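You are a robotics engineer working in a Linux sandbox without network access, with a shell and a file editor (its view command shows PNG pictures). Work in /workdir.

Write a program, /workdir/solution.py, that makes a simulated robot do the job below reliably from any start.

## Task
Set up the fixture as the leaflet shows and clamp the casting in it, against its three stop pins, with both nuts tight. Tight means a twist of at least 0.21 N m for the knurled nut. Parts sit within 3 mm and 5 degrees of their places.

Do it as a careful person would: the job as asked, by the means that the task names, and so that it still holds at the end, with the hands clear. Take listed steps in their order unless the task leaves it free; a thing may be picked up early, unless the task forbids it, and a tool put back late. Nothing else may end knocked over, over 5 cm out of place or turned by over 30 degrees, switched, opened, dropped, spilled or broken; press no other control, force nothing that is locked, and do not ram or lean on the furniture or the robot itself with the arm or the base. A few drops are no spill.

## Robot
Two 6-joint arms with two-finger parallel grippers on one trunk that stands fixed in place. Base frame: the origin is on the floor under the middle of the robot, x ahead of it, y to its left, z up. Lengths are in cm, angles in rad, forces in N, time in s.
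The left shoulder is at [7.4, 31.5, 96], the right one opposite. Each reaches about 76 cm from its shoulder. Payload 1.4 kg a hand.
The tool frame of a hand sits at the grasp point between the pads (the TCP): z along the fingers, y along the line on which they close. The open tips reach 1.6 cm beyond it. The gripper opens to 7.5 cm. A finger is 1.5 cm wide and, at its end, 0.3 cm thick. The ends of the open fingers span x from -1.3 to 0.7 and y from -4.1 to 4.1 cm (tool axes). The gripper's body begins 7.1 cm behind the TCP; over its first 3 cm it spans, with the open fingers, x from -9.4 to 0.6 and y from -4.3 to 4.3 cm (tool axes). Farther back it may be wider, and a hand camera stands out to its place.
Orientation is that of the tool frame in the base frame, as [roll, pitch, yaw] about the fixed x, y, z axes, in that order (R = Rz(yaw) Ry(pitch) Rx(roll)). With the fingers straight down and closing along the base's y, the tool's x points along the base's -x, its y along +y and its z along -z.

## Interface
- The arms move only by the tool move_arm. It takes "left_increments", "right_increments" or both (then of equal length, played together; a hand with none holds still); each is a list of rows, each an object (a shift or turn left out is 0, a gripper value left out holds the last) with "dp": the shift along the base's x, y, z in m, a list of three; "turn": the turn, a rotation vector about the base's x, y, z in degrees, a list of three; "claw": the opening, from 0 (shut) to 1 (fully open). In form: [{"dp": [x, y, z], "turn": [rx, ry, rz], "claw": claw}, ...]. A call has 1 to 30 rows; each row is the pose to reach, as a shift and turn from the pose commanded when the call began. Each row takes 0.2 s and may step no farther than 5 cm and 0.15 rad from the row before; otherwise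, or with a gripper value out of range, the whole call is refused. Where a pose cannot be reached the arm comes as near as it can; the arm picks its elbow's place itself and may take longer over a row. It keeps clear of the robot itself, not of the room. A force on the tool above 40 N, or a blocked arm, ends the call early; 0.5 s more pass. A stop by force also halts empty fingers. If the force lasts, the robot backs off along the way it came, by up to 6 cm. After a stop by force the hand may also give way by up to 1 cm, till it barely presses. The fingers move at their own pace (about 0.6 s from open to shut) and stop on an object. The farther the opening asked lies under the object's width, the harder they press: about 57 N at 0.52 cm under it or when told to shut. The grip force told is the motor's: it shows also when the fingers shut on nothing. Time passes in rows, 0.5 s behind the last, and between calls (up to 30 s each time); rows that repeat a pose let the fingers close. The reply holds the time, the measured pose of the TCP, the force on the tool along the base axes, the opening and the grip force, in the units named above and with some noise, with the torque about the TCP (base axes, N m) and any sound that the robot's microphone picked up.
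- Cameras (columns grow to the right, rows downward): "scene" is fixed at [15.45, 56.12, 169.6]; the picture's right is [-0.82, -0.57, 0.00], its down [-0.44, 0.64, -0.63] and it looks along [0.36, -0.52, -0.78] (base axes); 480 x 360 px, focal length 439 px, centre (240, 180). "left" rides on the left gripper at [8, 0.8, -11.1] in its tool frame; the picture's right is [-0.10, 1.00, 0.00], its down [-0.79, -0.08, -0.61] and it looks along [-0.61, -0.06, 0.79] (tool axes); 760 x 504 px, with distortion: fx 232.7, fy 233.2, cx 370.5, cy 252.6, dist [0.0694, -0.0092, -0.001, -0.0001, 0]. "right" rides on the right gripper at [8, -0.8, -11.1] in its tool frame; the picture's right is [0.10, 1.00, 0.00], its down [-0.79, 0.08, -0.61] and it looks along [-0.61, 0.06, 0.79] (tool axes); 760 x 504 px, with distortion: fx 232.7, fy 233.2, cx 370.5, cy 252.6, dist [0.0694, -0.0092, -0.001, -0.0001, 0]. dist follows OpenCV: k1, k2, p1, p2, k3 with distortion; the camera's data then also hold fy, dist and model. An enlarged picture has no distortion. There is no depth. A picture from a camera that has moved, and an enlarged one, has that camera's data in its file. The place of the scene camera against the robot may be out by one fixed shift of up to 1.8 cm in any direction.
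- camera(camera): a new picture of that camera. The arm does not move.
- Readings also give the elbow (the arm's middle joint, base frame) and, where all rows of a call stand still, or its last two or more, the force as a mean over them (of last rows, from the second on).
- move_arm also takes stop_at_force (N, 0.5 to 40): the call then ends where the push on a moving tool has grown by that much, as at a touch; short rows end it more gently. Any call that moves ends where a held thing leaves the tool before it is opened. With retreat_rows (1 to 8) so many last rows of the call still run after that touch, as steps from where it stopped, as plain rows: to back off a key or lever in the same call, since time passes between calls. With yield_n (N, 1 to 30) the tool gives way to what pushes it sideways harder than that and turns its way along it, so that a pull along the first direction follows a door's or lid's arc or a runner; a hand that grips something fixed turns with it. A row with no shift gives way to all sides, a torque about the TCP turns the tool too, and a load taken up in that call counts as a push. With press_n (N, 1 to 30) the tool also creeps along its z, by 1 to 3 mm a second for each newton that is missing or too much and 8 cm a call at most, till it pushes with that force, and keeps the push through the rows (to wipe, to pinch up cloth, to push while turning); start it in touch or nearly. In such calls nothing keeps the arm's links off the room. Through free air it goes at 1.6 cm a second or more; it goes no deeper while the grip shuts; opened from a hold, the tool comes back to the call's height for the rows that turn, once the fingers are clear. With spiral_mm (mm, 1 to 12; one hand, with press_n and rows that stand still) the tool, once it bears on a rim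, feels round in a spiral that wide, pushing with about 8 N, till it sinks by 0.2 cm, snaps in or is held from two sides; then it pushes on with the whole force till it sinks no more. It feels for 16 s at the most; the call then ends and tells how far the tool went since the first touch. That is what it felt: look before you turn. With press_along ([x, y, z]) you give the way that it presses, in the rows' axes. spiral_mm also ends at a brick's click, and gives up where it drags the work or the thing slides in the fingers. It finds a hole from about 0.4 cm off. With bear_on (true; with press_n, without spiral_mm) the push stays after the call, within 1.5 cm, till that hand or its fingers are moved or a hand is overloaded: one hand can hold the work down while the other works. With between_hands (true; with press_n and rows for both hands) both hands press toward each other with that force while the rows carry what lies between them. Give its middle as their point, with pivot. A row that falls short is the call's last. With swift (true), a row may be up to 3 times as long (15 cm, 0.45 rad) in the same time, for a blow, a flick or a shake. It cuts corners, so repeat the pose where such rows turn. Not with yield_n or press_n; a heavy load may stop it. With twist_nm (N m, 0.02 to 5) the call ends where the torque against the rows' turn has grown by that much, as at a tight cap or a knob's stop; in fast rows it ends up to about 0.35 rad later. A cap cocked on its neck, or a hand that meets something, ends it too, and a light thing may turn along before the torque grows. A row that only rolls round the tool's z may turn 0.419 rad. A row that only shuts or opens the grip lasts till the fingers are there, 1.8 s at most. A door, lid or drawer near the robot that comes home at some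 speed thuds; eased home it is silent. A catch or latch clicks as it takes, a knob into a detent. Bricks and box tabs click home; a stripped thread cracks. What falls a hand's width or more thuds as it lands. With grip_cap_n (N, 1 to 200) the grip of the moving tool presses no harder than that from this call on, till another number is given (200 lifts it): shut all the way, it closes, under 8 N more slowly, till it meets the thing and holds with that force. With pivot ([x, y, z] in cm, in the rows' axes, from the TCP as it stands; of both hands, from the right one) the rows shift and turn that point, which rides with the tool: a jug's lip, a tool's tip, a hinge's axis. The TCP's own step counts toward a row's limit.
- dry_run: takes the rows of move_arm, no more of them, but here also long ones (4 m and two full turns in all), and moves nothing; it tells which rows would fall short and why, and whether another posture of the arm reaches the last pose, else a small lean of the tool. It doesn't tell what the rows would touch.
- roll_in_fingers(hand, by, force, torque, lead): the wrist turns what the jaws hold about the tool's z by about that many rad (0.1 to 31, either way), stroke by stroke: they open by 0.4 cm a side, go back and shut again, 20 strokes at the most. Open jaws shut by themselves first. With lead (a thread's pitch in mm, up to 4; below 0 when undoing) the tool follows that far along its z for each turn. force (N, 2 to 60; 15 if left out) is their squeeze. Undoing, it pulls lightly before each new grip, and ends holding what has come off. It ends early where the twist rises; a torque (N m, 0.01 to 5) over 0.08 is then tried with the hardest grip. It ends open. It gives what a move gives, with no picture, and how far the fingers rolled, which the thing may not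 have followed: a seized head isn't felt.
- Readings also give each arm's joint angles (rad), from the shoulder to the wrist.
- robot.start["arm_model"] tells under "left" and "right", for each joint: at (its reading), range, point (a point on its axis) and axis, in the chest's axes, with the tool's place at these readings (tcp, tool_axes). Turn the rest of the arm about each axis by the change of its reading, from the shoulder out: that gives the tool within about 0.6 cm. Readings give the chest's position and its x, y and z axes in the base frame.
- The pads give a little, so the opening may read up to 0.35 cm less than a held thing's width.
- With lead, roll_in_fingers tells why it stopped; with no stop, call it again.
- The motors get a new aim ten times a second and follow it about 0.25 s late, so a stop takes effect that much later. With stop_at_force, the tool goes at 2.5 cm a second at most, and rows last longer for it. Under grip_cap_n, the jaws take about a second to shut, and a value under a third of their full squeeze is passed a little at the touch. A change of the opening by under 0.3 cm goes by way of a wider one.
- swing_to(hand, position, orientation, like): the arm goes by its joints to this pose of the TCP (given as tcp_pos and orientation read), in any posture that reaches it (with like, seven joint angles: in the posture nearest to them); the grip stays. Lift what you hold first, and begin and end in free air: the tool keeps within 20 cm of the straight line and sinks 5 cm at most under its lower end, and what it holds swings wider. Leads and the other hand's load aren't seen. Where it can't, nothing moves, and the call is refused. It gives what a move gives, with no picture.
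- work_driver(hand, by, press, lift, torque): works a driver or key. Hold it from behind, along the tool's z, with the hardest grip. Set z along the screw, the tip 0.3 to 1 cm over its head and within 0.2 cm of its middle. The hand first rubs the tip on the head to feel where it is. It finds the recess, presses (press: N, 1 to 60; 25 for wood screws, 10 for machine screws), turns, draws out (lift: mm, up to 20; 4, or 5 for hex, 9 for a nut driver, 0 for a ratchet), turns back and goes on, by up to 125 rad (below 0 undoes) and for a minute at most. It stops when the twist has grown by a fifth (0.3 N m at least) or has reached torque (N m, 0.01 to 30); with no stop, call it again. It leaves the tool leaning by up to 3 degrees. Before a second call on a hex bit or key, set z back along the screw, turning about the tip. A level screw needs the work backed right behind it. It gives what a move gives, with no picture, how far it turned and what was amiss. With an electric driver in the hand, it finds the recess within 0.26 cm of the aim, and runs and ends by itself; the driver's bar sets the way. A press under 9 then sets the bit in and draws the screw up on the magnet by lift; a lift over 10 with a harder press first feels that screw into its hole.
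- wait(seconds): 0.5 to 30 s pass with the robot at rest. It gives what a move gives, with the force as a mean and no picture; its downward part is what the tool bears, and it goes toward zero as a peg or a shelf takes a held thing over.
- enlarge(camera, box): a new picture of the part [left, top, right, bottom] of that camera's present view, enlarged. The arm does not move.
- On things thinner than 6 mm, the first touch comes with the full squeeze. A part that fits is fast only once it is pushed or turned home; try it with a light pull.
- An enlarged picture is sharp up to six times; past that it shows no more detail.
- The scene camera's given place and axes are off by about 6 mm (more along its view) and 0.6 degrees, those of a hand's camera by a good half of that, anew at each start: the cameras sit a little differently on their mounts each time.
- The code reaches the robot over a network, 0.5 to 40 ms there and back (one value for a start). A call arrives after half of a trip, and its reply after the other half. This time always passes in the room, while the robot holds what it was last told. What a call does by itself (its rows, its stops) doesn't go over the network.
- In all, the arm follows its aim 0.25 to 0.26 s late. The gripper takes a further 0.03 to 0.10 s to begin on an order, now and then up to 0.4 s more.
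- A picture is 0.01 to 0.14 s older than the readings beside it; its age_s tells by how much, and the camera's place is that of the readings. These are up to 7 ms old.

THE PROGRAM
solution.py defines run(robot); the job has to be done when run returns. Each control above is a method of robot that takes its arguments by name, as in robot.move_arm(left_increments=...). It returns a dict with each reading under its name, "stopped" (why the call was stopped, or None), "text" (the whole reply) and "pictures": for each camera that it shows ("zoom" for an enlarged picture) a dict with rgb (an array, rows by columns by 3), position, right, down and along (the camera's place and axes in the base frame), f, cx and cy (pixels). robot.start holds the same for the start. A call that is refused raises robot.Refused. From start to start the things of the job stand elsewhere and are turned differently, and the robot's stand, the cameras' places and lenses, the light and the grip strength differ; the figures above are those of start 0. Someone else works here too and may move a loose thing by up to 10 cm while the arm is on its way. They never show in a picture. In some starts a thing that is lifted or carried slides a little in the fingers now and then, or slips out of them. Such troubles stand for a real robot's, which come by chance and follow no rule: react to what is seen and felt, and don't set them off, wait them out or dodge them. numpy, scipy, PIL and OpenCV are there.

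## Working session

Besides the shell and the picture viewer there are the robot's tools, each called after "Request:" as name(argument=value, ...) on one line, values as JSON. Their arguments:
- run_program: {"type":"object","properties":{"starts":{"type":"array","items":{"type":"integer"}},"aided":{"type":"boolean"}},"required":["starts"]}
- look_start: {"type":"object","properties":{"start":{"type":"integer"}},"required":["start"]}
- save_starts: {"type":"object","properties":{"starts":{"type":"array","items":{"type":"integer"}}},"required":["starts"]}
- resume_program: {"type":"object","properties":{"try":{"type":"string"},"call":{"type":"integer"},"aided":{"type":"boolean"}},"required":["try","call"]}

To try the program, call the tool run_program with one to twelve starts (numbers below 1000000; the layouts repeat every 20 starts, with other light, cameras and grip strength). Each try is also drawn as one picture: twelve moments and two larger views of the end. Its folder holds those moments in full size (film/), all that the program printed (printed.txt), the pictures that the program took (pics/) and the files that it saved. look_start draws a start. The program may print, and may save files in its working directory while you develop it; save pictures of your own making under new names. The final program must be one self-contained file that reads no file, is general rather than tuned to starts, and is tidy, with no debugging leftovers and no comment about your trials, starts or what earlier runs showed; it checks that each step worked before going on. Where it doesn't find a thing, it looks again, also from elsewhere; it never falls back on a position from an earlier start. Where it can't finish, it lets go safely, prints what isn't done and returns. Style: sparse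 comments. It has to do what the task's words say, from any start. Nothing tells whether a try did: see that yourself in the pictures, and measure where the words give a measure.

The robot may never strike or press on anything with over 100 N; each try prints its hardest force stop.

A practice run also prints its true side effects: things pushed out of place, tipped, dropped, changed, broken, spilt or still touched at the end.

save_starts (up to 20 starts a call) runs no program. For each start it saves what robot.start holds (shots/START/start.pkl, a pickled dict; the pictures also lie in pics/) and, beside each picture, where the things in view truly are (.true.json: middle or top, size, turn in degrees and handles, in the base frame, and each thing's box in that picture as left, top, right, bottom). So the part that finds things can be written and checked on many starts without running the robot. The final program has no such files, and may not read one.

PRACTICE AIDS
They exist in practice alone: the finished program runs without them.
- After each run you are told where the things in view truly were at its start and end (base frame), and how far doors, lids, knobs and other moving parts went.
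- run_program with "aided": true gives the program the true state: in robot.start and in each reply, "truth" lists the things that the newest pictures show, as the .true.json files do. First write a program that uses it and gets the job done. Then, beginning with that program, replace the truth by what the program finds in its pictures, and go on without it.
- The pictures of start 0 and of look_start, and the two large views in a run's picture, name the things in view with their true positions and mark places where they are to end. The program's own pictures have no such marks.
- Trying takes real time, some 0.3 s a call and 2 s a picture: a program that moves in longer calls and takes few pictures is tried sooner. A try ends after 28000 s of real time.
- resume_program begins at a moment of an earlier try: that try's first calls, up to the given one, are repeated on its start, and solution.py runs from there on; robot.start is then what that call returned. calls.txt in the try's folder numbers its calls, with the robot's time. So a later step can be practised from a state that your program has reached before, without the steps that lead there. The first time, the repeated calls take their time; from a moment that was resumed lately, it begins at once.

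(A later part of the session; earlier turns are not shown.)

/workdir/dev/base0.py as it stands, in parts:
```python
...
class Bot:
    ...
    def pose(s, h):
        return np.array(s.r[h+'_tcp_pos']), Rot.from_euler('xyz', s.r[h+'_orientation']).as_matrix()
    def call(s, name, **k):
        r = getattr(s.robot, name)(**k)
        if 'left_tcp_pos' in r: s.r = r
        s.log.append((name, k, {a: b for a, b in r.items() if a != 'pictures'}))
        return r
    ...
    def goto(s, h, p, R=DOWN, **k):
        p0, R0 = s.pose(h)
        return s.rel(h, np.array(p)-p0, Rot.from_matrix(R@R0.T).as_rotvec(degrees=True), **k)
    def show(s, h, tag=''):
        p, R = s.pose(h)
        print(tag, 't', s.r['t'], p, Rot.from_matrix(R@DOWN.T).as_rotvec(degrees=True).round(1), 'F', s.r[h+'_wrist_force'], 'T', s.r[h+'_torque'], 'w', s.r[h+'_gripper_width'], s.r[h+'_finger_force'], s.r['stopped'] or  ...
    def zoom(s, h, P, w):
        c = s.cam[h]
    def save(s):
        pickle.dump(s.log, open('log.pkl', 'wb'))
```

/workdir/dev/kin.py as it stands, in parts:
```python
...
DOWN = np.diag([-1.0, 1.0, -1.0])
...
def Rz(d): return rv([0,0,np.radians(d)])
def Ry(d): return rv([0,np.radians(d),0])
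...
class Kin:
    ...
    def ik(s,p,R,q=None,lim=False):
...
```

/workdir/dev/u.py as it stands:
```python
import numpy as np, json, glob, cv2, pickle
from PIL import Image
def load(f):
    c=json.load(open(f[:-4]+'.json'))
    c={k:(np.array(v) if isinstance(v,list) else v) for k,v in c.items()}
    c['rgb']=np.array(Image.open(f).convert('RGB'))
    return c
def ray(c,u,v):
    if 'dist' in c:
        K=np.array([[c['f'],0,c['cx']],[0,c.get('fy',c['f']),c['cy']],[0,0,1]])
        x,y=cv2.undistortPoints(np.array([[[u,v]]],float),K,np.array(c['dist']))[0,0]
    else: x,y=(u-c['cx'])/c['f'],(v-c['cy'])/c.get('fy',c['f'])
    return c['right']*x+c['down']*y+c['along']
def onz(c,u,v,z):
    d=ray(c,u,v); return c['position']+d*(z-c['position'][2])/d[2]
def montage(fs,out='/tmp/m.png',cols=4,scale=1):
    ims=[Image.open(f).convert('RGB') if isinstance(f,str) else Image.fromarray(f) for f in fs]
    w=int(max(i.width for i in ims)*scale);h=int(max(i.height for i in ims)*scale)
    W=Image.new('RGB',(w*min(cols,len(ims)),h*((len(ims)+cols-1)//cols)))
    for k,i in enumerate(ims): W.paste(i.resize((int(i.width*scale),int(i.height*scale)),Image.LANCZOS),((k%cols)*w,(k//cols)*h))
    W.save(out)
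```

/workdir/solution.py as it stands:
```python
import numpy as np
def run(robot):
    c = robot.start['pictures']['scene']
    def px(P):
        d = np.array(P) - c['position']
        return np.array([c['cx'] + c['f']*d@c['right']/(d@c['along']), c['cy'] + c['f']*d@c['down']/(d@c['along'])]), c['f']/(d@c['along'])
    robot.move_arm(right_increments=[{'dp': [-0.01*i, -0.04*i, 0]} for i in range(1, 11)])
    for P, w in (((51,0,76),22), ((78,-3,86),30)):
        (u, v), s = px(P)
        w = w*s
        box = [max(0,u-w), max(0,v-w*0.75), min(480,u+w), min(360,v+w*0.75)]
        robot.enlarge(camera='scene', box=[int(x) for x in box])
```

Request:
run_program(starts=[0,1,2,3,5,7,9,10,13,14,17,19], aided=true)

```text
start 0: the program ran to its end; ended at 3 s after 3 calls; force stops 0; side effects: none; picture: runs/004_start0/film.png
truly, at the start (base frame, cm): rest pad middle [53.3, 31.7, 76.0], turned -90.0 degrees; rest pad middle [53.3, 22.7, 76.0], turned -90.0 degrees; rest pad middle [58.7, 27.2, 76.0], turned -90.0 degrees; stop pin middle [58.7, 31.7, 77.3], turned -90.0 degrees; stop pin middle [58.8, 18.3, 77.3], turned -90.0 degrees; stop pin middle [53.3, 18.3, 77.3], turned -90.0 degrees; heel post middle [53.3, 27.2, 77.1], turned -90.0 degrees; heel post middle [58.7, 22.8, 77.1], turned -90.0 degrees; master casting middle [46.4, -25.6, 76.3], turned -85.0 degrees; strap clamp middle [56.1, -38.3, 76.2], turned -96.0 degrees; thick washer middle [53.4, 39.5, 76.1], turned -90.0 degrees; strap clamp middle [55.5, -43.6, 76.2], turned -93.0 degrees; thick washer middle [58.6, 39.5, 76.1], turned -90.0 degrees; knurled nut middle [44.8, 31.2, 74.9], turned -106.0 degrees; knurled nut middle [40.6, 16.6, 74.9], turned -86.0 degrees
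truly, at the end (base frame, cm): rest pad middle [53.3, 31.7, 76.0], turned -90.0 degrees; rest pad middle [53.3, 22.7, 76.0], turned -90.0 degrees; rest pad middle [58.7, 27.2, 76.0], turned -90.0 degrees; stop pin middle [58.7, 31.7, 77.3], turned -90.0 degrees; stop pin middle [58.8, 18.3, 77.3], turned -90.0 degrees; stop pin middle [53.3, 18.3, 77.3], turned -90.0 degrees; heel post middle [53.3, 27.2, 77.1], turned -90.0 degrees; heel post middle [58.7, 22.8, 77.1], turned -90.0 degrees; master casting middle [46.4, -25.6, 76.3], turned -85.0 degrees; strap clamp middle [56.1, -38.3, 76.2], turned -96.0 degrees; thick washer middle [53.4, 39.5, 76.1], turned -90.0 degrees; strap clamp middle [55.5, -43.6, 76.2], turned -93.0 degrees; thick washer middle [58.6, 39.5, 76.1], turned -90.0 degrees; knurled nut middle [44.8, 31.2, 74.9], turned -106.0 degrees; knurled nut middle [40.6, 16.6, 74.9], turned -86.0 degrees

start 1: the program ran to its end; ended at 3 s after 3 calls; force stops 0; side effects: none; picture: runs/004_start1/film.png
truly, at the start (base frame, cm): rest pad middle [53.3, 31.7, 76.0], turned -90.0 degrees; rest pad middle [53.3, 22.7, 76.0], turned -90.0 degrees; rest pad middle [58.7, 27.2, 76.0], turned -90.0 degrees; stop pin middle [58.7, 31.7, 77.3], turned -90.0 degrees; stop pin middle [58.8, 18.3, 77.3], turned -90.0 degrees; stop pin middle [53.3, 18.3, 77.3], turned -90.0 degrees; heel post middle [53.3, 27.2, 77.1], turned -90.0 degrees; heel post middle [58.7, 22.8, 77.1], turned -90.0 degrees; master casting middle [51.5, -24.6, 76.3], turned -96.0 degrees; strap clamp middle [55.9, -38.0, 76.2], turned -96.0 degrees; thick washer middle [53.4, 39.5, 76.1], turned -90.0 degrees; strap clamp middle [56.4, -43.2, 76.2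], turned -83.0 degrees; thick washer middle [58.6, 39.5, 76.1], turned -90.0 degrees; knurled nut middle [38.4, 16.5, 74.9], turned -114.0 degrees; knurled nut middle [45.2, 22.1, 74.9], turned -111.0 degrees
truly, at the end (base frame, cm): rest pad middle [53.3, 31.7, 76.0], turned -90.0 degrees; rest pad middle [53.3, 22.7, 76.0], turned -90.0 degrees; rest pad middle [58.7, 27.2, 76.0], turned -90.0 degrees; stop pin middle [58.7, 31.7, 77.3], turned -90.0 degrees; stop pin middle [58.8, 18.3, 77.3], turned -90.0 degrees; stop pin middle [53.3, 18.3, 77.3], turned -90.0 degrees; heel post middle [53.3, 27.2, 77.1], turned -90.0 degrees; heel post middle [58.7, 22.8, 77.1], turned -90.0 degrees; master casting middle [51.5, -24.6, 76.3], turned -96.0 degrees; strap clamp middle [55.9, -38.0, 76.2], turned -96.0 degrees; thick washer middle [53.4, 39.5, 76.1], turned -90.0 degrees; strap clamp middle [56.4, -43.2, 76.2], turned -83.0 degrees; thick washer middle [58.6, 39.5, 76.1], turned -90.0 degrees; knurled nut middle [38.4, 16.5, 74.9], turned -114.0 degrees; knurled nut middle [45.2, 22.1, 74.9], turned -111.0 degrees

start 2: the program ran to its end; ended at 3 s after 3 calls; force stops 0; side effects: none; picture: runs/004_start2/film.png
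truly, at the start (base frame, cm): rest pad middle [53.3, 31.7, 76.0], turned -90.0 degrees; rest pad middle [53.3, 22.7, 76.0], turned -90.0 degrees; rest pad middle [58.7, 27.2, 76.0], turned -90.0 degrees; stop pin middle [58.7, 31.7, 77.3], turned -90.0 degrees; stop pin middle [58.8, 18.3, 77.3], turned -90.0 degrees; stop pin middle [53.3, 18.3, 77.3], turned -90.0 degrees; heel post middle [53.3, 27.2, 77.1], turned -90.0 degrees; heel post middle [58.7, 22.8, 77.1], turned -90.0 degrees; master casting middle [54.1, -24.2, 76.3], turned -101.0 degrees; strap clamp middle [56.3, -37.9, 76.2], turned -92.0 degrees; thick washer middle [53.4, 39.5, 76.1], turned -90.0 degrees; strap clamp middle [55.8, -42.9, 76.2], turned -90.0 degrees; thick washer middle [58.6, 39.5, 76.1], turned -90.0 degrees; knurled nut middle [40.2, 26.3, 74.9], turned -83.0 degrees; knurled nut middle [42.0, 16.3, 74.9], turned -93.0 degrees
truly, at the end (base frame, cm): rest pad middle [53.3, 31.7, 76.0], turned -90.0 degrees; rest pad middle [53.3, 22.7, 76.0], turned -90.0 degrees; rest pad middle [58.7, 27.2, 76.0], turned -90.0 degrees; stop pin middle [58.7, 31.7, 77.3], turned -90.0 degrees; stop pin middle [58.8, 18.3, 77.3], turned -90.0 degrees; stop pin middle [53.3, 18.3, 77.3], turned -90.0 degrees; heel post middle [53.3, 27.2, 77.1], turned -90.0 degrees; heel post middle [58.7, 22.8, 77.1], turned -90.0 degrees; master casting middle [54.1, -24.2, 76.3], turned -101.0 degrees; strap clamp middle [56.3, -37.9, 76.2], turned -92.0 degrees; thick washer middle [53.4, 39.5, 76.1], turned -90.0 degrees; strap clamp middle [55.8, -42.9, 76.2], turned -90.0 degrees; thick washer middle [58.6, 39.5, 76.1], turned -90.0 degrees; knurled nut middle [40.2, 26.3, 74.9], turned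 -83.0 degrees; knurled nut middle [42.0, 16.3, 74.9], turned -93.0 degrees

start 3: the program ran to its end; ended at 3 s after 3 calls; force stops 0; side effects: none; picture: runs/004_start3/film.png
truly, at the start (base frame, cm): rest pad middle [53.3, 31.7, 76.0], turned -90.0 degrees; rest pad middle [53.3, 22.7, 76.0], turned -90.0 degrees; rest pad middle [58.7, 27.2, 76.0], turned -90.0 degrees; stop pin middle [58.7, 31.7, 77.3], turned -90.0 degrees; stop pin middle [58.8, 18.3, 77.3], turned -90.0 degrees; stop pin middle [53.3, 18.3, 77.3], turned -90.0 degrees; heel post middle [53.3, 27.2, 77.1], turned -90.0 degrees; heel post middle [58.7, 22.8, 77.1], turned -90.0 degrees; master casting middle [57.8, -24.9, 76.3], turned -92.0 degrees; strap clamp middle [56.6, -37.0, 76.2], turned -88.0 degrees; thick washer middle [53.4, 39.5, 76.1], turned -90.0 degrees; strap clamp middle [55.3, -43.9, 76.2], turned -90.0 degrees; thick washer middle [58.6, 39.5, 76.1], turned -90.0 degrees; knurled nut middle [40.5, 23.7, 74.9], turned -82.0 degrees; knurled nut middle [47.2, 21.6, 74.9], turned -97.0 degrees
truly, at the end (base frame, cm): rest pad middle [53.3, 31.7, 76.0], turned -90.0 degrees; rest pad middle [53.3, 22.7, 76.0], turned -90.0 degrees; rest pad middle [58.7, 27.2, 76.0], turned -90.0 degrees; stop pin middle [58.7, 31.7, 77.3], turned -90.0 degrees; stop pin middle [58.8, 18.3, 77.3], turned -90.0 degrees; stop pin middle [53.3, 18.3, 77.3], turned -90.0 degrees; heel post middle [53.3, 27.2, 77.1], turned -90.0 degrees; heel post middle [58.7, 22.8, 77.1], turned -90.0 degrees; master casting middle [57.8, -24.9, 76.3], turned -92.0 degrees; strap clamp middle [56.6, -37.0, 76.2], turned -88.0 degrees; thick washer middle [53.4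, 39.5, 76.1], turned -90.0 degrees; strap clamp middle [55.3, -43.9, 76.2], turned -90.0 degrees; thick washer middle [58.6, 39.5, 76.1], turned -90.0 degrees; knurled nut middle [40.5, 23.7, 74.9], turned -82.0 degrees; knurled nut middle [47.2, 21.6, 74.9], turned -97.0 degrees

start 5: the program ran to its end; ended at 3 s after 3 calls; force stops 0; side effects: none; picture: runs/004_start5/film.png
truly, at the start (base frame, cm): rest pad middle [53.3, 31.7, 76.0], turned -90.0 degrees; rest pad middle [53.3, 22.7, 76.0], turned -90.0 degrees; rest pad middle [58.7, 27.2, 76.0], turned -90.0 degrees; stop pin middle [58.7, 31.7, 77.3], turned -90.0 degrees; stop pin middle [58.8, 18.3, 77.3], turned -90.0 degrees; stop pin middle [53.3, 18.3, 77.3], turned -90.0 degrees; heel post middle [53.3, 27.2, 77.1], turned -90.0 degrees; heel post middle [58.7, 22.8, 77.1], turned -90.0 degrees; master casting middle [53.0, -24.9, 76.3], turned -93.0 degrees; strap clamp middle [55.6, -38.3, 76.2], turned -86.0 degrees; thick washer middle [53.4, 39.5, 76.1], turned -90.0 degrees; strap clamp middle [56.7, -42.9, 76.2], turned -88.0 degrees; thick washer middle [60.5, 39.1, 75.1], turned -92.0 degrees; knurled nut middle [44.7, 25.3, 74.9], turned -64.0 degrees; knurled nut middle [46.5, 18.8, 74.9], turned -99.0 degrees
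truly, at the end (base frame, cm): rest pad middle [53.3, 31.7, 76.0], turned -90.0 degrees; rest pad middle [53.3, 22.7, 76.0], turned -90.0 degrees; rest pad middle [58.7, 27.2, 76.0], turned -90.0 degrees; stop pin middle [58.7, 31.7, 77.3], turned -90.0 degrees; stop pin middle [58.8, 18.3, 77.3], turned -90.0 degrees; stop pin middle [53.3, 18.3, 77.3], turned -90.0 degrees; heel post middle [53.3, 27.2, 77.1], turned -90.0 degrees; heel post middle [58.7, 22.8, 77.1], turned -90.0 degrees; master casting middle [53.0, -24.9, 76.3], turned -93.0 degrees; strap clamp middle [55.6, -38.3, 76.2], turned -86.0 degrees; thick washer middle [53.4, 39.5, 76.1], turned -90.0 degrees; strap clamp middle [56.7, -42.9, 76.2], turned -88.0 degrees; thick washer middle [60.5, 39.1, 75.1], turned -92.0 degrees; knurled nut middle [44.7, 25.3, 74.9], turned -64.0 degrees; knurled nut middle [46.5, 18.8, 74.9], turned -99.0 degrees

start 7: the program ran to its end; ended at 3 s after 3 calls; force stops 0; side effects: none; picture: runs/004_start7/film.png
truly, at the start (base frame, cm): rest pad middle [53.3, 31.7, 76.0], turned -90.0 degrees; rest pad middle [53.3, 22.7, 76.0], turned -90.0 degrees; rest pad middle [58.7, 27.2, 76.0], turned -90.0 degrees; stop pin middle [58.7, 31.7, 77.3], turned -90.0 degrees; stop pin middle [58.8, 18.3, 77.3], turned -90.0 degrees; stop pin middle [53.3, 18.3, 77.3], turned -90.0 degrees; heel post middle [53.3, 27.2, 77.1], turned -90.0 degrees; heel post middle [58.7, 22.8, 77.1], turned -90.0 degrees; master casting middle [54.9, -23.4, 76.3], turned -88.0 degrees; strap clamp middle [56.4, -37.1, 76.2], turned -94.0 degrees; thick washer middle [53.4, 39.5, 76.1], turned -90.0 degrees; strap clamp middle [55.3, -41.5, 76.2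], turned -89.0 degrees; thick washer middle [58.6, 39.5, 76.1], turned -90.0 degrees; knurled nut middle [41.9, 30.2, 74.9], turned -101.0 degrees; knurled nut middle [44.9, 24.0, 74.9], turned -57.0 degrees
truly, at the end (base frame, cm): rest pad middle [53.3, 31.7, 76.0], turned -90.0 degrees; rest pad middle [53.3, 22.7, 76.0], turned -90.0 degrees; rest pad middle [58.7, 27.2, 76.0], turned -90.0 degrees; stop pin middle [58.7, 31.7, 77.3], turned -90.0 degrees; stop pin middle [58.8, 18.3, 77.3], turned -90.0 degrees; stop pin middle [53.3, 18.3, 77.3], turned -90.0 degrees; heel post middle [53.3, 27.2, 77.1], turned -90.0 degrees; heel post middle [58.7, 22.8, 77.1], turned -90.0 degrees; master casting middle [54.9, -23.4, 76.3], turned -88.0 degrees; strap clamp middle [56.4, -37.1, 76.2], turned -94.0 degrees; thick washer middle [53.4, 39.5, 76.1], turned -90.0 degrees; strap clamp middle [55.3, -41.5, 76.2], turned -89.0 degrees; thick washer middle [58.6, 39.5, 76.1], turned -90.0 degrees; knurled nut middle [41.9, 30.2, 74.9], turned -101.0 degrees; knurled nut middle [44.9, 24.0, 74.9], turned -57.0 degrees

start 9: the program ran to its end; ended at 3 s after 3 calls; force stops 0; side effects: none; picture: runs/004_start9/film.png
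truly, at the start (base frame, cm): rest pad middle [53.3, 31.7, 76.0], turned -90.0 degrees; rest pad middle [53.3, 22.7, 76.0], turned -90.0 degrees; rest pad middle [58.7, 27.2, 76.0], turned -90.0 degrees; stop pin middle [58.7, 31.7, 77.3], turned -90.0 degrees; stop pin middle [58.8, 18.3, 77.3], turned -90.0 degrees; stop pin middle [53.3, 18.3, 77.3], turned -90.0 degrees; heel post middle [53.3, 27.2, 77.1], turned -90.0 degrees; heel post middle [58.7, 22.8, 77.1], turned -90.0 degrees; master casting middle [56.7, -23.3, 76.3], turned -95.0 degrees; strap clamp middle [56.8, -39.7, 76.2], turned -90.0 degrees; thick washer middle [50.6, 39.9, 74.9], turned -89.0 degrees; strap clamp middle [56.0, -43.5, 76.2], turned -90.0 degrees; thick washer middle [56.5, 39.8, 75.1], turned -94.0 degrees; knurled nut middle [43.2, 31.5, 74.9], turned -101.0 degrees; knurled nut middle [44.9, 19.9, 74.9], turned -95.0 degrees
truly, at the end (base frame, cm): rest pad middle [53.3, 31.7, 76.0], turned -90.0 degrees; rest pad middle [53.3, 22.7, 76.0], turned -90.0 degrees; rest pad middle [58.7, 27.2, 76.0], turned -90.0 degrees; stop pin middle [58.7, 31.7, 77.3], turned -90.0 degrees; stop pin middle [58.8, 18.3, 77.3], turned -90.0 degrees; stop pin middle [53.3, 18.3, 77.3], turned -90.0 degrees; heel post middle [53.3, 27.2, 77.1], turned -90.0 degrees; heel post middle [58.7, 22.8, 77.1], turned -90.0 degrees; master casting middle [56.7, -23.3, 76.3], turned -95.0 degrees; strap clamp middle [56.8, -39.7, 76.2], turned -90.0 degrees; thick washer middle [50.6, 39.9, 74.9], turned -89.0 degrees; strap clamp middle [56.0, -43.5, 76.2], turned -90.0 degrees; thick washer middle [56.5, 39.8, 75.1], turned -94.0 degrees; knurled nut middle [43.2, 31.5, 74.9], turned -101.0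 degrees; knurled nut middle [44.9, 19.9, 74.9], turned -95.0 degrees

start 10: the program ran to its end; ended at 3 s after 3 calls; force stops 0; side effects: none; picture: runs/004_start10/film.png
truly, at the start (base frame, cm): rest pad middle [53.3, 31.7, 76.0], turned -90.0 degrees; rest pad middle [53.3, 22.7, 76.0], turned -90.0 degrees; rest pad middle [58.7, 27.2, 76.0], turned -90.0 degrees; stop pin middle [58.7, 31.7, 77.3], turned -90.0 degrees; stop pin middle [58.8, 18.3, 77.3], turned -90.0 degrees; stop pin middle [53.3, 18.3, 77.3], turned -90.0 degrees; heel post middle [53.3, 27.2, 77.1], turned -90.0 degrees; heel post middle [58.7, 22.8, 77.1], turned -90.0 degrees; master casting middle [50.6, -24.4, 76.3], turned -100.0 degrees; strap clamp middle [55.4, -36.5, 76.2], turned -89.0 degrees; thick washer middle [53.4, 39.5, 76.1], turned -90.0 degrees; strap clamp middle [56.4, -44.1, 76.2], turned -90.0 degrees; thick washer middle [58.6, 39.5, 76.1], turned -90.0 degrees; knurled nut middle [44.5, 29.7, 74.9], turned -67.0 degrees; knurled nut middle [42.2, 23.3, 74.9], turned -109.0 degrees
truly, at the end (base frame, cm): rest pad middle [53.3, 31.7, 76.0], turned -90.0 degrees; rest pad middle [53.3, 22.7, 76.0], turned -90.0 degrees; rest pad middle [58.7, 27.2, 76.0], turned -90.0 degrees; stop pin middle [58.7, 31.7, 77.3], turned -90.0 degrees; stop pin middle [58.8, 18.3, 77.3], turned -90.0 degrees; stop pin middle [53.3, 18.3, 77.3], turned -90.0 degrees; heel post middle [53.3, 27.2, 77.1], turned -90.0 degrees; heel post middle [58.7, 22.8, 77.1], turned -90.0 degrees; master casting middle [50.6, -24.4, 76.3], turned -100.0 degrees; strap clamp middle [55.4, -36.5, 76.2], turned -89.0 degrees; thick washer middle [53.4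, 39.5, 76.1], turned -90.0 degrees; strap clamp middle [56.4, -44.1, 76.2], turned -90.0 degrees; thick washer middle [58.6, 39.5, 76.1], turned -90.0 degrees; knurled nut middle [44.5, 29.7, 74.9], turned -67.0 degrees; knurled nut middle [42.2, 23.3, 74.9], turned -109.0 degrees

start 13: the program ran to its end; ended at 3 s after 3 calls; force stops 0; side effects: none; picture: runs/004_start13/film.png
truly, at the start (base frame, cm): rest pad middle [53.3, 31.7, 76.0], turned -90.0 degrees; rest pad middle [53.3, 22.7, 76.0], turned -90.0 degrees; rest pad middle [58.7, 27.2, 76.0], turned -90.0 degrees; stop pin middle [58.7, 31.7, 77.3], turned -90.0 degrees; stop pin middle [58.8, 18.3, 77.3], turned -90.0 degrees; stop pin middle [53.3, 18.3, 77.3], turned -90.0 degrees; heel post middle [53.3, 27.2, 77.1], turned -90.0 degrees; heel post middle [58.7, 22.8, 77.1], turned -90.0 degrees; master casting middle [47.3, -23.7, 76.3], turned -100.0 degrees; strap clamp middle [56.9, -38.6, 76.2], turned -96.0 degrees; thick washer middle [53.4, 39.5, 76.1], turned -90.0 degrees; strap clamp middle [55.4, -43.6, 76.2], turned -87.0 degrees; thick washer middle [58.6, 39.5, 76.1], turned -90.0 degrees; knurled nut middle [43.2, 28.0, 74.9], turned -75.0 degrees; knurled nut middle [39.0, 17.5, 74.9], turned -98.0 degrees
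truly, at the end (base frame, cm): rest pad middle [53.3, 31.7, 76.0], turned -90.0 degrees; rest pad middle [53.3, 22.7, 76.0], turned -90.0 degrees; rest pad middle [58.7, 27.2, 76.0], turned -90.0 degrees; stop pin middle [58.7, 31.7, 77.3], turned -90.0 degrees; stop pin middle [58.8, 18.3, 77.3], turned -90.0 degrees; stop pin middle [53.3, 18.3, 77.3], turned -90.0 degrees; heel post middle [53.3, 27.2, 77.1], turned -90.0 degrees; heel post middle [58.7, 22.8, 77.1], turned -90.0 degrees; master casting middle [47.3, -23.7, 76.3], turned -100.0 degrees; strap clamp middle [56.9, -38.6, 76.2], turned -96.0 degrees; thick washer middle [53.4, 39.5, 76.1], turned -90.0 degrees; strap clamp middle [55.4, -43.6, 76.2], turned -87.0 degrees; thick washer middle [58.6, 39.5, 76.1], turned -90.0 degrees; knurled nut middle [43.2, 28.0, 74.9], turned -75.0 degrees; knurled nut middle [39.0, 17.5, 74.9], turned -98.0 degrees

start 14: the program ran to its end; ended at 3 s after 3 calls; force stops 0; side effects: none; picture: runs/004_start14/film.png
truly, at the start (base frame, cm): rest pad middle [53.3, 31.7, 76.0], turned -90.0 degrees; rest pad middle [53.3, 22.7, 76.0], turned -90.0 degrees; rest pad middle [58.7, 27.2, 76.0], turned -90.0 degrees; stop pin middle [58.7, 31.7, 77.3], turned -90.0 degrees; stop pin middle [58.8, 18.3, 77.3], turned -90.0 degrees; stop pin middle [53.3, 18.3, 77.3], turned -90.0 degrees; heel post middle [53.3, 27.2, 77.1], turned -90.0 degrees; heel post middle [58.7, 22.8, 77.1], turned -90.0 degrees; master casting middle [58.4, -24.7, 76.3], turned -93.0 degrees; strap clamp middle [56.2, -36.7, 76.2], turned -88.0 degrees; thick washer middle [53.4, 39.5, 76.1], turned -90.0 degrees; strap clamp middle [55.4, -43.4, 76.2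], turned -82.0 degrees; thick washer middle [58.6, 39.5, 76.1], turned -90.0 degrees; knurled nut middle [46.7, 31.3, 74.9], turned -112.0 degrees; knurled nut middle [40.1, 19.5, 74.9], turned -82.0 degrees
truly, at the end (base frame, cm): rest pad middle [53.3, 31.7, 76.0], turned -90.0 degrees; rest pad middle [53.3, 22.7, 76.0], turned -90.0 degrees; rest pad middle [58.7, 27.2, 76.0], turned -90.0 degrees; stop pin middle [58.7, 31.7, 77.3], turned -90.0 degrees; stop pin middle [58.8, 18.3, 77.3], turned -90.0 degrees; stop pin middle [53.3, 18.3, 77.3], turned -90.0 degrees; heel post middle [53.3, 27.2, 77.1], turned -90.0 degrees; heel post middle [58.7, 22.8, 77.1], turned -90.0 degrees; master casting middle [58.4, -24.7, 76.3], turned -93.0 degrees; strap clamp middle [56.2, -36.7, 76.2], turned -88.0 degrees; thick washer middle [53.4, 39.5, 76.1], turned -90.0 degrees; strap clamp middle [55.4, -43.4, 76.2], turned -82.0 degrees; thick washer middle [58.6, 39.5, 76.1], turned -90.0 degrees; knurled nut middle [46.7, 31.3, 74.9], turned -112.0 degrees; knurled nut middle [40.1, 19.5, 74.9], turned -82.0 degrees

start 17: the program ran to its end; ended at 3 s after 3 calls; force stops 0; side effects: none; picture: runs/004_start17/film.png
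truly, at the start (base frame, cm): rest pad middle [53.3, 31.7, 76.0], turned -90.0 degrees; rest pad middle [53.3, 22.7, 76.0], turned -90.0 degrees; rest pad middle [58.7, 27.2, 76.0], turned -90.0 degrees; stop pin middle [58.7, 31.7, 77.3], turned -90.0 degrees; stop pin middle [58.8, 18.3, 77.3], turned -90.0 degrees; stop pin middle [53.3, 18.3, 77.3], turned -90.0 degrees; heel post middle [53.3, 27.2, 77.1], turned -90.0 degrees; heel post middle [58.7, 22.8, 77.1], turned -90.0 degrees; master casting middle [52.3, -24.4, 76.3], turned -77.0 degrees; strap clamp middle [56.0, -37.5, 76.2], turned -90.0 degrees; thick washer middle [53.4, 39.5, 76.1], turned -90.0 degrees; strap clamp middle [56.4, -43.2, 76.2], turned -98.0 degrees; thick washer middle [58.6, 39.4, 76.1], turned -89.0 degrees; knurled nut middle [43.5, 30.8, 74.9], turned -115.0 degrees; knurled nut middle [40.7, 17.9, 74.9], turned -124.0 degrees
truly, at the end (base frame, cm): rest pad middle [53.3, 31.7, 76.0], turned -90.0 degrees; rest pad middle [53.3, 22.7, 76.0], turned -90.0 degrees; rest pad middle [58.7, 27.2, 76.0], turned -90.0 degrees; stop pin middle [58.7, 31.7, 77.3], turned -90.0 degrees; stop pin middle [58.8, 18.3, 77.3], turned -90.0 degrees; stop pin middle [53.3, 18.3, 77.3], turned -90.0 degrees; heel post middle [53.3, 27.2, 77.1], turned -90.0 degrees; heel post middle [58.7, 22.8, 77.1], turned -90.0 degrees; master casting middle [52.3, -24.4, 76.3], turned -77.0 degrees; strap clamp middle [56.0, -37.5, 76.2], turned -90.0 degrees; thick washer middle [53.4, 39.5, 76.1], turned -90.0 degrees; strap clamp middle [56.4, -43.2, 76.2], turned -98.0 degrees; thick washer middle [58.6, 39.4, 76.1], turned -89.0 degrees; knurled nut middle [43.5, 30.8, 74.9], turned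 -115.0 degrees; knurled nut middle [40.7, 17.9, 74.9], turned -124.0 degrees

start 19: the program ran to its end; ended at 3 s after 3 calls; force stops 0; side effects: none; picture: runs/004_start19/film.png
truly, at the start (base frame, cm): rest pad middle [53.3, 31.7, 76.0], turned -90.0 degrees; rest pad middle [53.3, 22.7, 76.0], turned -90.0 degrees; rest pad middle [58.7, 27.2, 76.0], turned -90.0 degrees; stop pin middle [58.7, 31.7, 77.3], turned -90.0 degrees; stop pin middle [58.8, 18.3, 77.3], turned -90.0 degrees; stop pin middle [53.3, 18.3, 77.3], turned -90.0 degrees; heel post middle [53.3, 27.2, 77.1], turned -90.0 degrees; heel post middle [58.7, 22.8, 77.1], turned -90.0 degrees; master casting middle [59.4, -24.0, 76.3], turned -102.0 degrees; strap clamp middle [55.8, -39.7, 76.2], turned -90.0 degrees; thick washer middle [53.4, 39.5, 76.1], turned -90.0 degrees; strap clamp middle [56.0, -43.5, 76.2], turned -90.0 degrees; thick washer middle [58.6, 39.5, 76.1], turned -90.0 degrees; knurled nut middle [40.2, 26.2, 74.9], turned -99.0 degrees; knurled nut middle [45.4, 17.4, 74.9], turned -103.0 degrees
truly, at the end (base frame, cm): rest pad middle [53.3, 31.7, 76.0], turned -90.0 degrees; rest pad middle [53.3, 22.7, 76.0], turned -90.0 degrees; rest pad middle [58.7, 27.2, 76.0], turned -90.0 degrees; stop pin middle [58.7, 31.7, 77.3], turned -90.0 degrees; stop pin middle [58.8, 18.3, 77.3], turned -90.0 degrees; stop pin middle [53.3, 18.3, 77.3], turned -90.0 degrees; heel post middle [53.3, 27.2, 77.1], turned -90.0 degrees; heel post middle [58.7, 22.8, 77.1], turned -90.0 degrees; master casting middle [59.4, -24.0, 76.3], turned -102.0 degrees; strap clamp middle [55.8, -39.7, 76.2], turned -90.0 degrees; thick washer middle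 [53.4, 39.5, 76.1], turned -90.0 degrees; strap clamp middle [56.0, -43.5, 76.2], turned -90.0 degrees; thick washer middle [58.6, 39.5, 76.1], turned -90.0 degrees; knurled nut middle [40.2, 26.2, 74.9], turned -99.0 degrees; knurled nut middle [45.4, 17.4, 74.9], turned -103.0 degrees
```

```bash
cd /workdir; cat >> dev/u.py <<'EOF'
def proj(c,P):
    d=np.asarray(P,float)-c['position']
    z=d@c['along'];x=d@c['right']/z;y=d@c['down']/z
    if 'dist' in c:
        k1,k2,p1,p2,k3=c['dist'];r=x*x+y*y;s=1+k1*r+k2*r*r
        x,y=x*s+2*p1*x*y+p2*(r+2*x*x),y*s+p1*(r+2*y*y)+2*p2*x*y
    return np.stack([c['cx']+c['f']*x,c['cy']+c.get('fy',c['f'])*y],-1)
def ortho(c,x0,x1,y0,y1,z,s):
    X,Y=np.meshgrid(np.arange(x1,x0,-1/s),np.arange(y1,y0,-1/s),indexing='ij')
    uv=proj(c,np.stack([X,Y,X*0+z],-1)).astype(np.float32)
    return cv2.remap(c['rgb'],uv[...,0],uv[...,1],cv2.INTER_CUBIC)
EOF
python3 -c "
import sys; sys.path.insert(0,'dev')
from u import *
ims=[];L=[]
for i in [0, 1, 2, 3, 5, 7, 9, 10, 13, 14, 17, 19]:
    fs=sorted(glob.glob(f'runs/004_start{i}/pics/*zoom.png'))
    im=ortho(load(fs[0]),33,69,-18,18,75.8,11)
    for k in range(40,70,10): im[int((69-k)*11),::4]=(0,255,0)
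    for k in range(-10,20,10): im[::4,int((18-k)*11)]=(0,255,0)
    ims.append(im);L.append(fs[1])
montage(ims);montage(L,'/tmp/m2.png')
"
```

```text
(no output)
```

View /tmp/m.png

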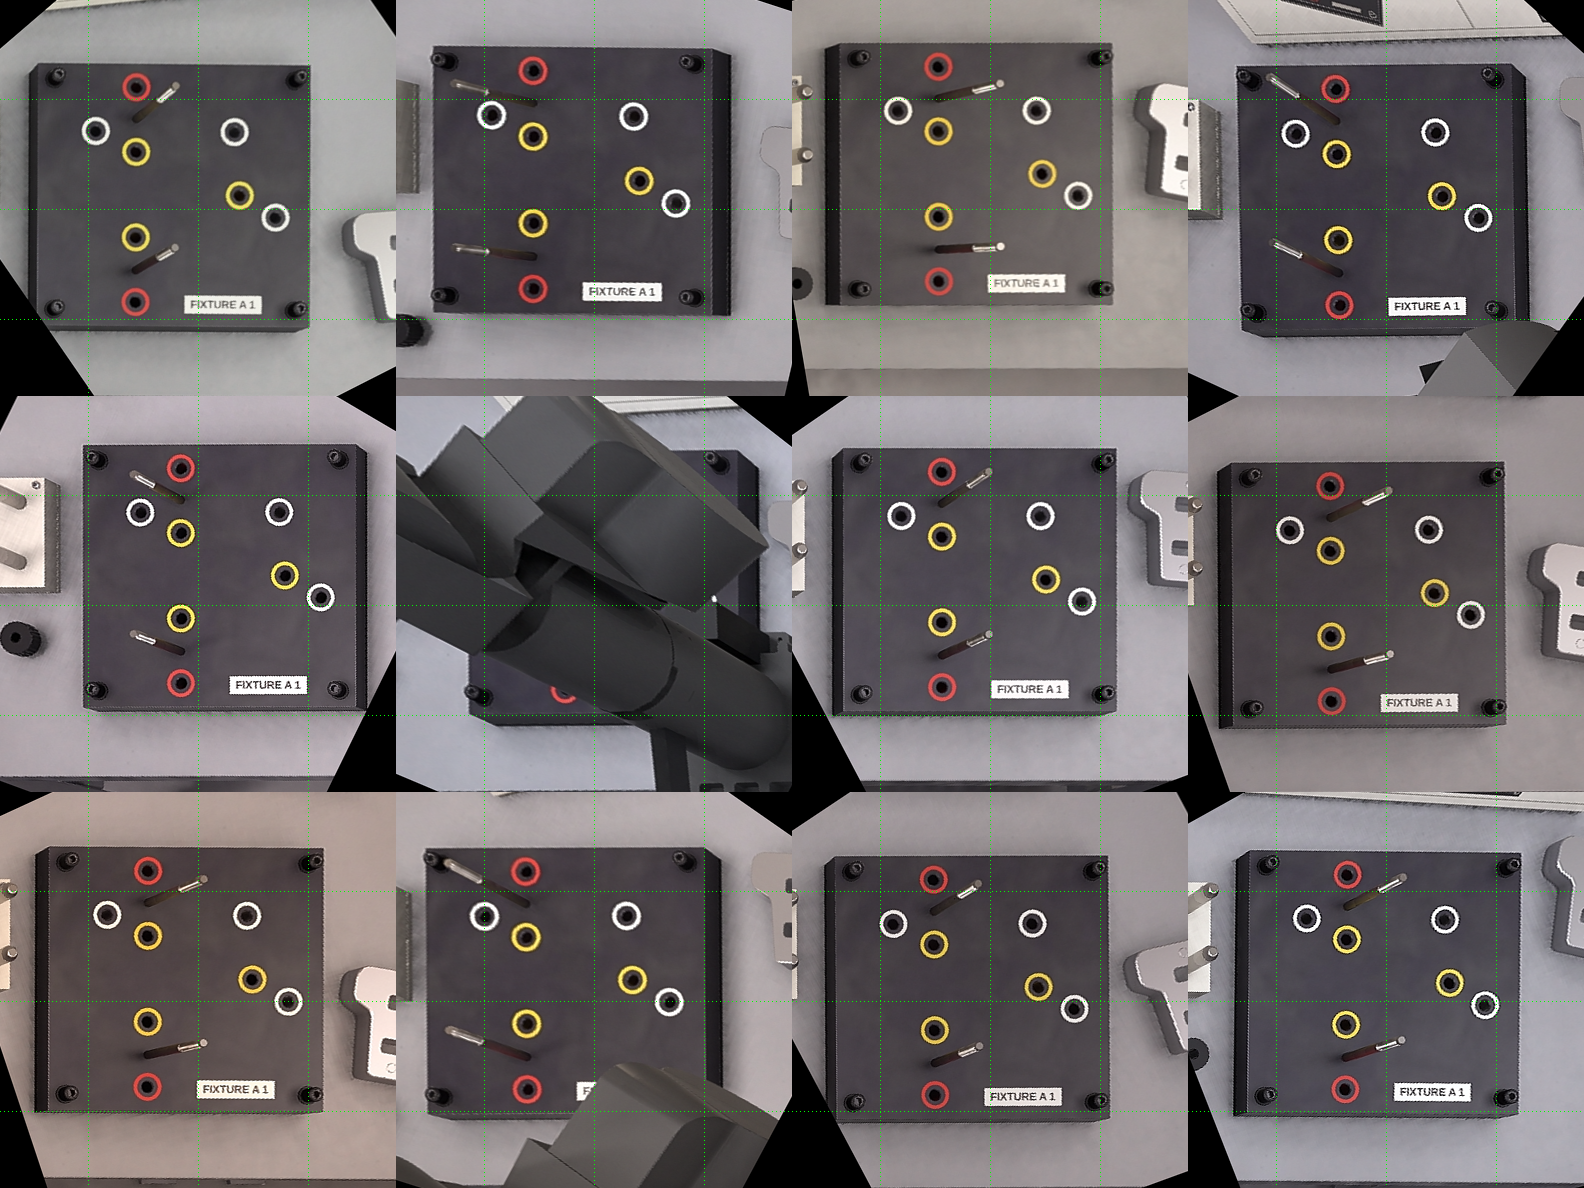

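View /tmp/m2.png

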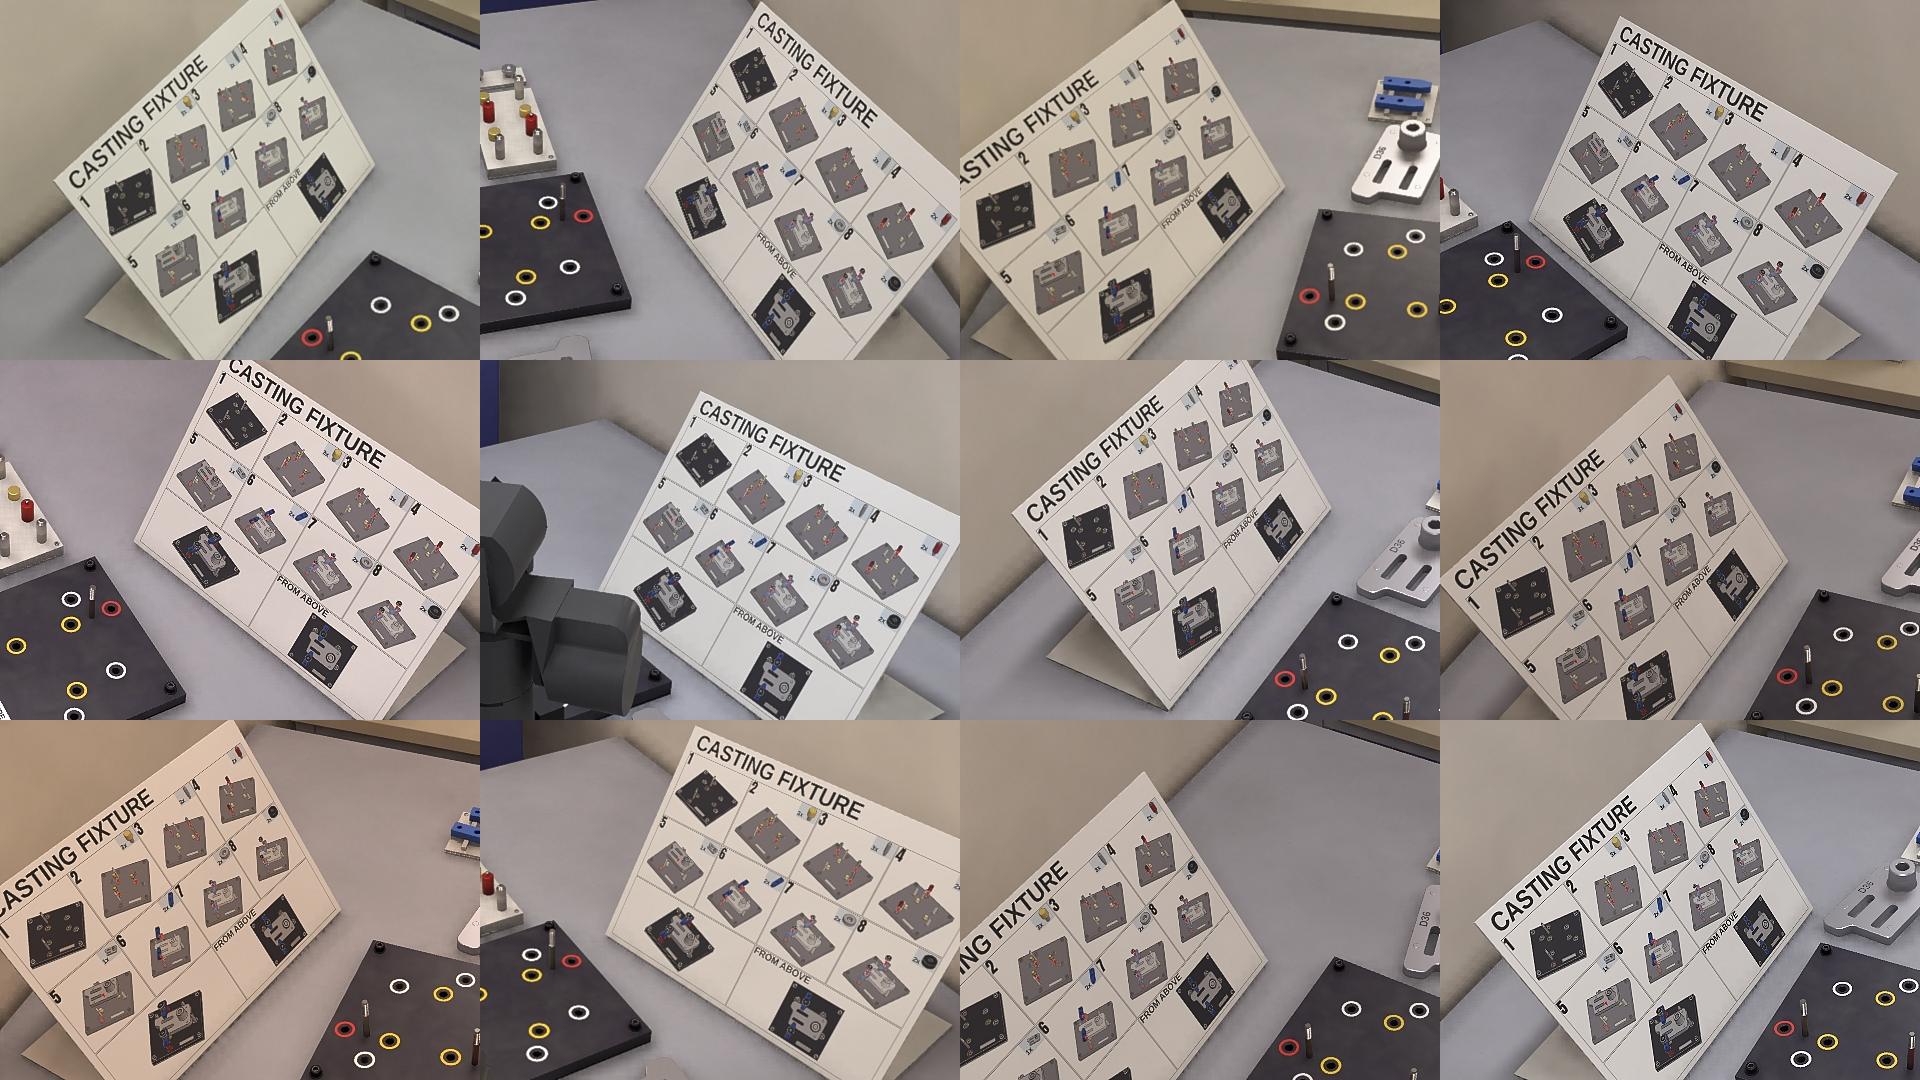

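```bash
cd /workdir; python3 -c "
import sys; sys.path.insert(0,'dev')
from kin import *
np.set_printoptions(precision=2,suppress=True,linewidth=200)
s=pickle.load(open('shots/0/start.pkl','rb'))
K={h:Kin(s['arm_model'][h]) for h in ('left','right')}
pts=dict(red1=(61.8,4.6),w1=(57.8,8.3),y1=(55.9,4.6),w2=(57.8,-4.4),y2=(52,-4.8),w3=(50,-8.1),y3=(48.1,4.6),red2=(42.2,4.6),s1=(59,4.6),s2=(45,4.6),t1=(58.7,18.3),t2=(58.7,31.7),wa=(58.6,39.5),cl=(56,-43),cas=(59,-29),nut=(38,16))
for h in K:
  sh=np.array([6,30 if h=='left' else -30])
  for n,xy in pts.items():
    if abs(xy[1]-sh[1])>45: continue
    az=np.degrees(np.arctan2(*(xy-sh)[::-1]))
    out=[]
    for z,yaw in ((78,0),(82,0),(86,0),(90,0),(81,-90),(81,-45),(81,45),(81,90)):
        for t in range(0,60,1):
            R=Rz(az)@Ry(-t)@Rz(yaw)@DOWN
            q,e=K[h].ik(np.array([*xy,z]),R,K[h].ik(np.array([*((xy-sh)*0.7+sh),z]),R)[0]) if t==0 else K[h].ik(np.array([*xy,z]),R,q if e<0.01 else None)
            if e<0.01 and (q>K[h].lim[:,0]+.03).all() and (q<K[h].lim[:,1]-.03).all() and q[2]>0.3: break
        out.append(t)
    print(h,n,xy,'az %.0f'%az,out)
"
```

```text
left red1 (61.8, 4.6) az -24 [30, 31, 33, 36, 21, 28, 28, 21]
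left w1 (57.8, 8.3) az -23 [18, 19, 21, 24, 9, 16, 16, 9]
left y1 (55.9, 4.6) az -27 [17, 19, 21, 24, 8, 16, 16, 8]
left w2 (57.8, -4.4) az -34 [32, 33, 35, 38, 23, 30, 30, 23]
left y2 (52, -4.8) az -37 [21, 23, 25, 28, 12, 20, 20, 12]
left w3 (50, -8.1) az -41 [23, 24, 26, 29, 14, 21, 21, 14]
left y3 (48.1, 4.6) az -31 [1, 3, 5, 9, 0, 0, 0, 0]
left red2 (42.2, 4.6) az -35 [0, 0, 0, 0, 0, 0, 0, 0]
left s1 (59, 4.6) az -26 [24, 25, 27, 30, 15, 22, 22, 15]
left s2 (45, 4.6) az -33 [0, 0, 0, 3, 0, 0, 0, 0]
left t1 (58.7, 18.3) az -13 [13, 14, 17, 20, 4, 11, 11, 4]
left t2 (58.7, 31.7) az 2 [10, 11, 14, 17, 1, 8, 8, 1]
left wa (58.6, 39.5) az 10 [11, 13, 15, 18, 2, 10, 10, 2]
left nut (38, 16) az -24 [0, 0, 0, 0, 0, 0, 0, 0]
right red1 (61.8, 4.6) az 32 [41, 42, 43, 46, 32, 39, 39, 32]
right w1 (57.8, 8.3) az 36 [38, 39, 40, 43, 29, 36, 36, 29]
right y1 (55.9, 4.6) az 35 [28, 30, 32, 35, 20, 27, 27, 20]
right w2 (57.8, -4.4) az 26 [59, 23, 25, 28, 13, 20, 20, 13]
right y2 (52, -4.8) az 29 [9, 11, 13, 16, 0, 7, 7, 0]
right w3 (50, -8.1) az 26 [1, 3, 5, 9, 0, 0, 0, 0]
right y3 (48.1, 4.6) az 39 [14, 15, 18, 21, 5, 12, 12, 5]
right red2 (42.2, 4.6) az 44 [3, 5, 7, 11, 0, 2, 2, 0]
right s1 (59, 4.6) az 33 [35, 36, 38, 40, 26, 33, 33, 26]
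right s2 (45, 4.6) az 42 [8, 10, 12, 15, 0, 59, 7, 0]
right cl (56, -43) az -15 [7, 9, 11, 14, 0, 5, 5, 0]
right cas (59, -29) az 1 [10, 12, 14, 17, 1, 9, 9, 1]
```

```bash
cd /workdir; cat >> dev/base0.py <<'EOF'
def tool(psi, th): return Rz(psi) @ Ry(-th) @ DOWN
def azim(h, p): return np.degrees(np.arctan2(p[1]-(30 if h=='left' else -30), p[0]-6))
def campose(b, h):
    p, R = b.pose(h)
    s = 1 if h == 'left' else -1
    Rc = np.array([[-0.10*s, 1, 0], [-0.79, -0.08*s, -0.61], [-0.61, -0.06*s, 0.79]]).T
    return p + R@np.array([8, 0.8*s, -11.1]), R@Rc
def zoom_at(b, h, P, half):
    c, R = campose(b, h)
    d = R.T@(np.array(P)-c)
    x, y = d[:2]/d[2]; r = x*x+y*y; s = 1+0.0694*r-0.0092*r*r
    u, v = 370.5+232.7*x*s, 252.6+232.7*y*s
    w = max(63, half*232.7/d[2]); hh = w*504/760
    u = np.clip(u, w, 760-w); v = np.clip(v, hh, 504-hh)
    return b.call('enlarge', camera=h, box=[int(u-w), int(v-hh), int(u+w), int(v+hh)])
def zoom_scene(b, P, half):
    c = b.robot.start['pictures']['scene']
    d = np.array(P)-c['position']; z = d@c['along']
    u, v = c['cx']+c['f']*d@c['right']/z, c['cy']+c['f']*d@c['down']/z
    w = max(40, half*c['f']/z); hh = w*.75
    u = np.clip(u, w, 480-w); v = np.clip(v, hh, 360-hh)
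    return b.call('enlarge', camera='scene', box=[int(u-w), int(v-hh), int(u+w), int(v+hh)])
EOF
cat dev/base0.py > solution.py; cat >> solution.py <<'EOF'
import time
def run(robot):
    b = Bot(robot)
    t0=time.time()
    b.goto('right', [35,-35,92]); 
    for p,th in (([50,10,90],15),([47,5,86],5),([55,5,86],30),([58,7,85],38),([52,-2,86],30),([50,8,85],35)):
        b.goto('left', p, tool(azim('left',p),th)); b.show('left', p)
        b.call('camera', camera='left')
        zoom_at(b,'left',(52,1,76),15)
        zoom_scene(b,np.array(p)+(-5,2,8),17)
    for p,th in (([50,25,86],20),([52,27,83],35)):
        b.goto('left', p, tool(azim('left',p),th)); b.show('left', p)
        b.call('camera', camera='left')
        zoom_at(b,'left',(56,25,77),10)
        zoom_at(b,'left',(56,39.5,76),4)
    p=[42,31,80];b.goto('left', p, tool(azim('left',p),20)); b.show('left', p)
    zoom_at(b,'left',(44.8,31.2,75),4)
    b.goto('left',[35,35,92])
    for p,th in (([46,-25,86],10),([52,-40,84],20)):
        b.goto('right', p, tool(azim('right',p),th)); b.show('right', p)
        b.call('camera', camera='right')
        zoom_at(b,'right',(46.4,-25.6,76) if p[1]>-30 else (56,-41,76),11 if p[1]>-30 else 7)
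    b.goto('right', [48,-15,90], tool(20,20))
    for p,th in (([48,-8,86],15),([50,-2,86],30),([56,2,86],40)):
        b.goto('right', p, tool(azim('right',p),th)); b.show('right', p)
        b.call('camera', camera='right')
        zoom_at(b,'right',(52,1,76),15)
    print(time.time()-t0)
    b.save()
EOF
```

```text
(no output)
```

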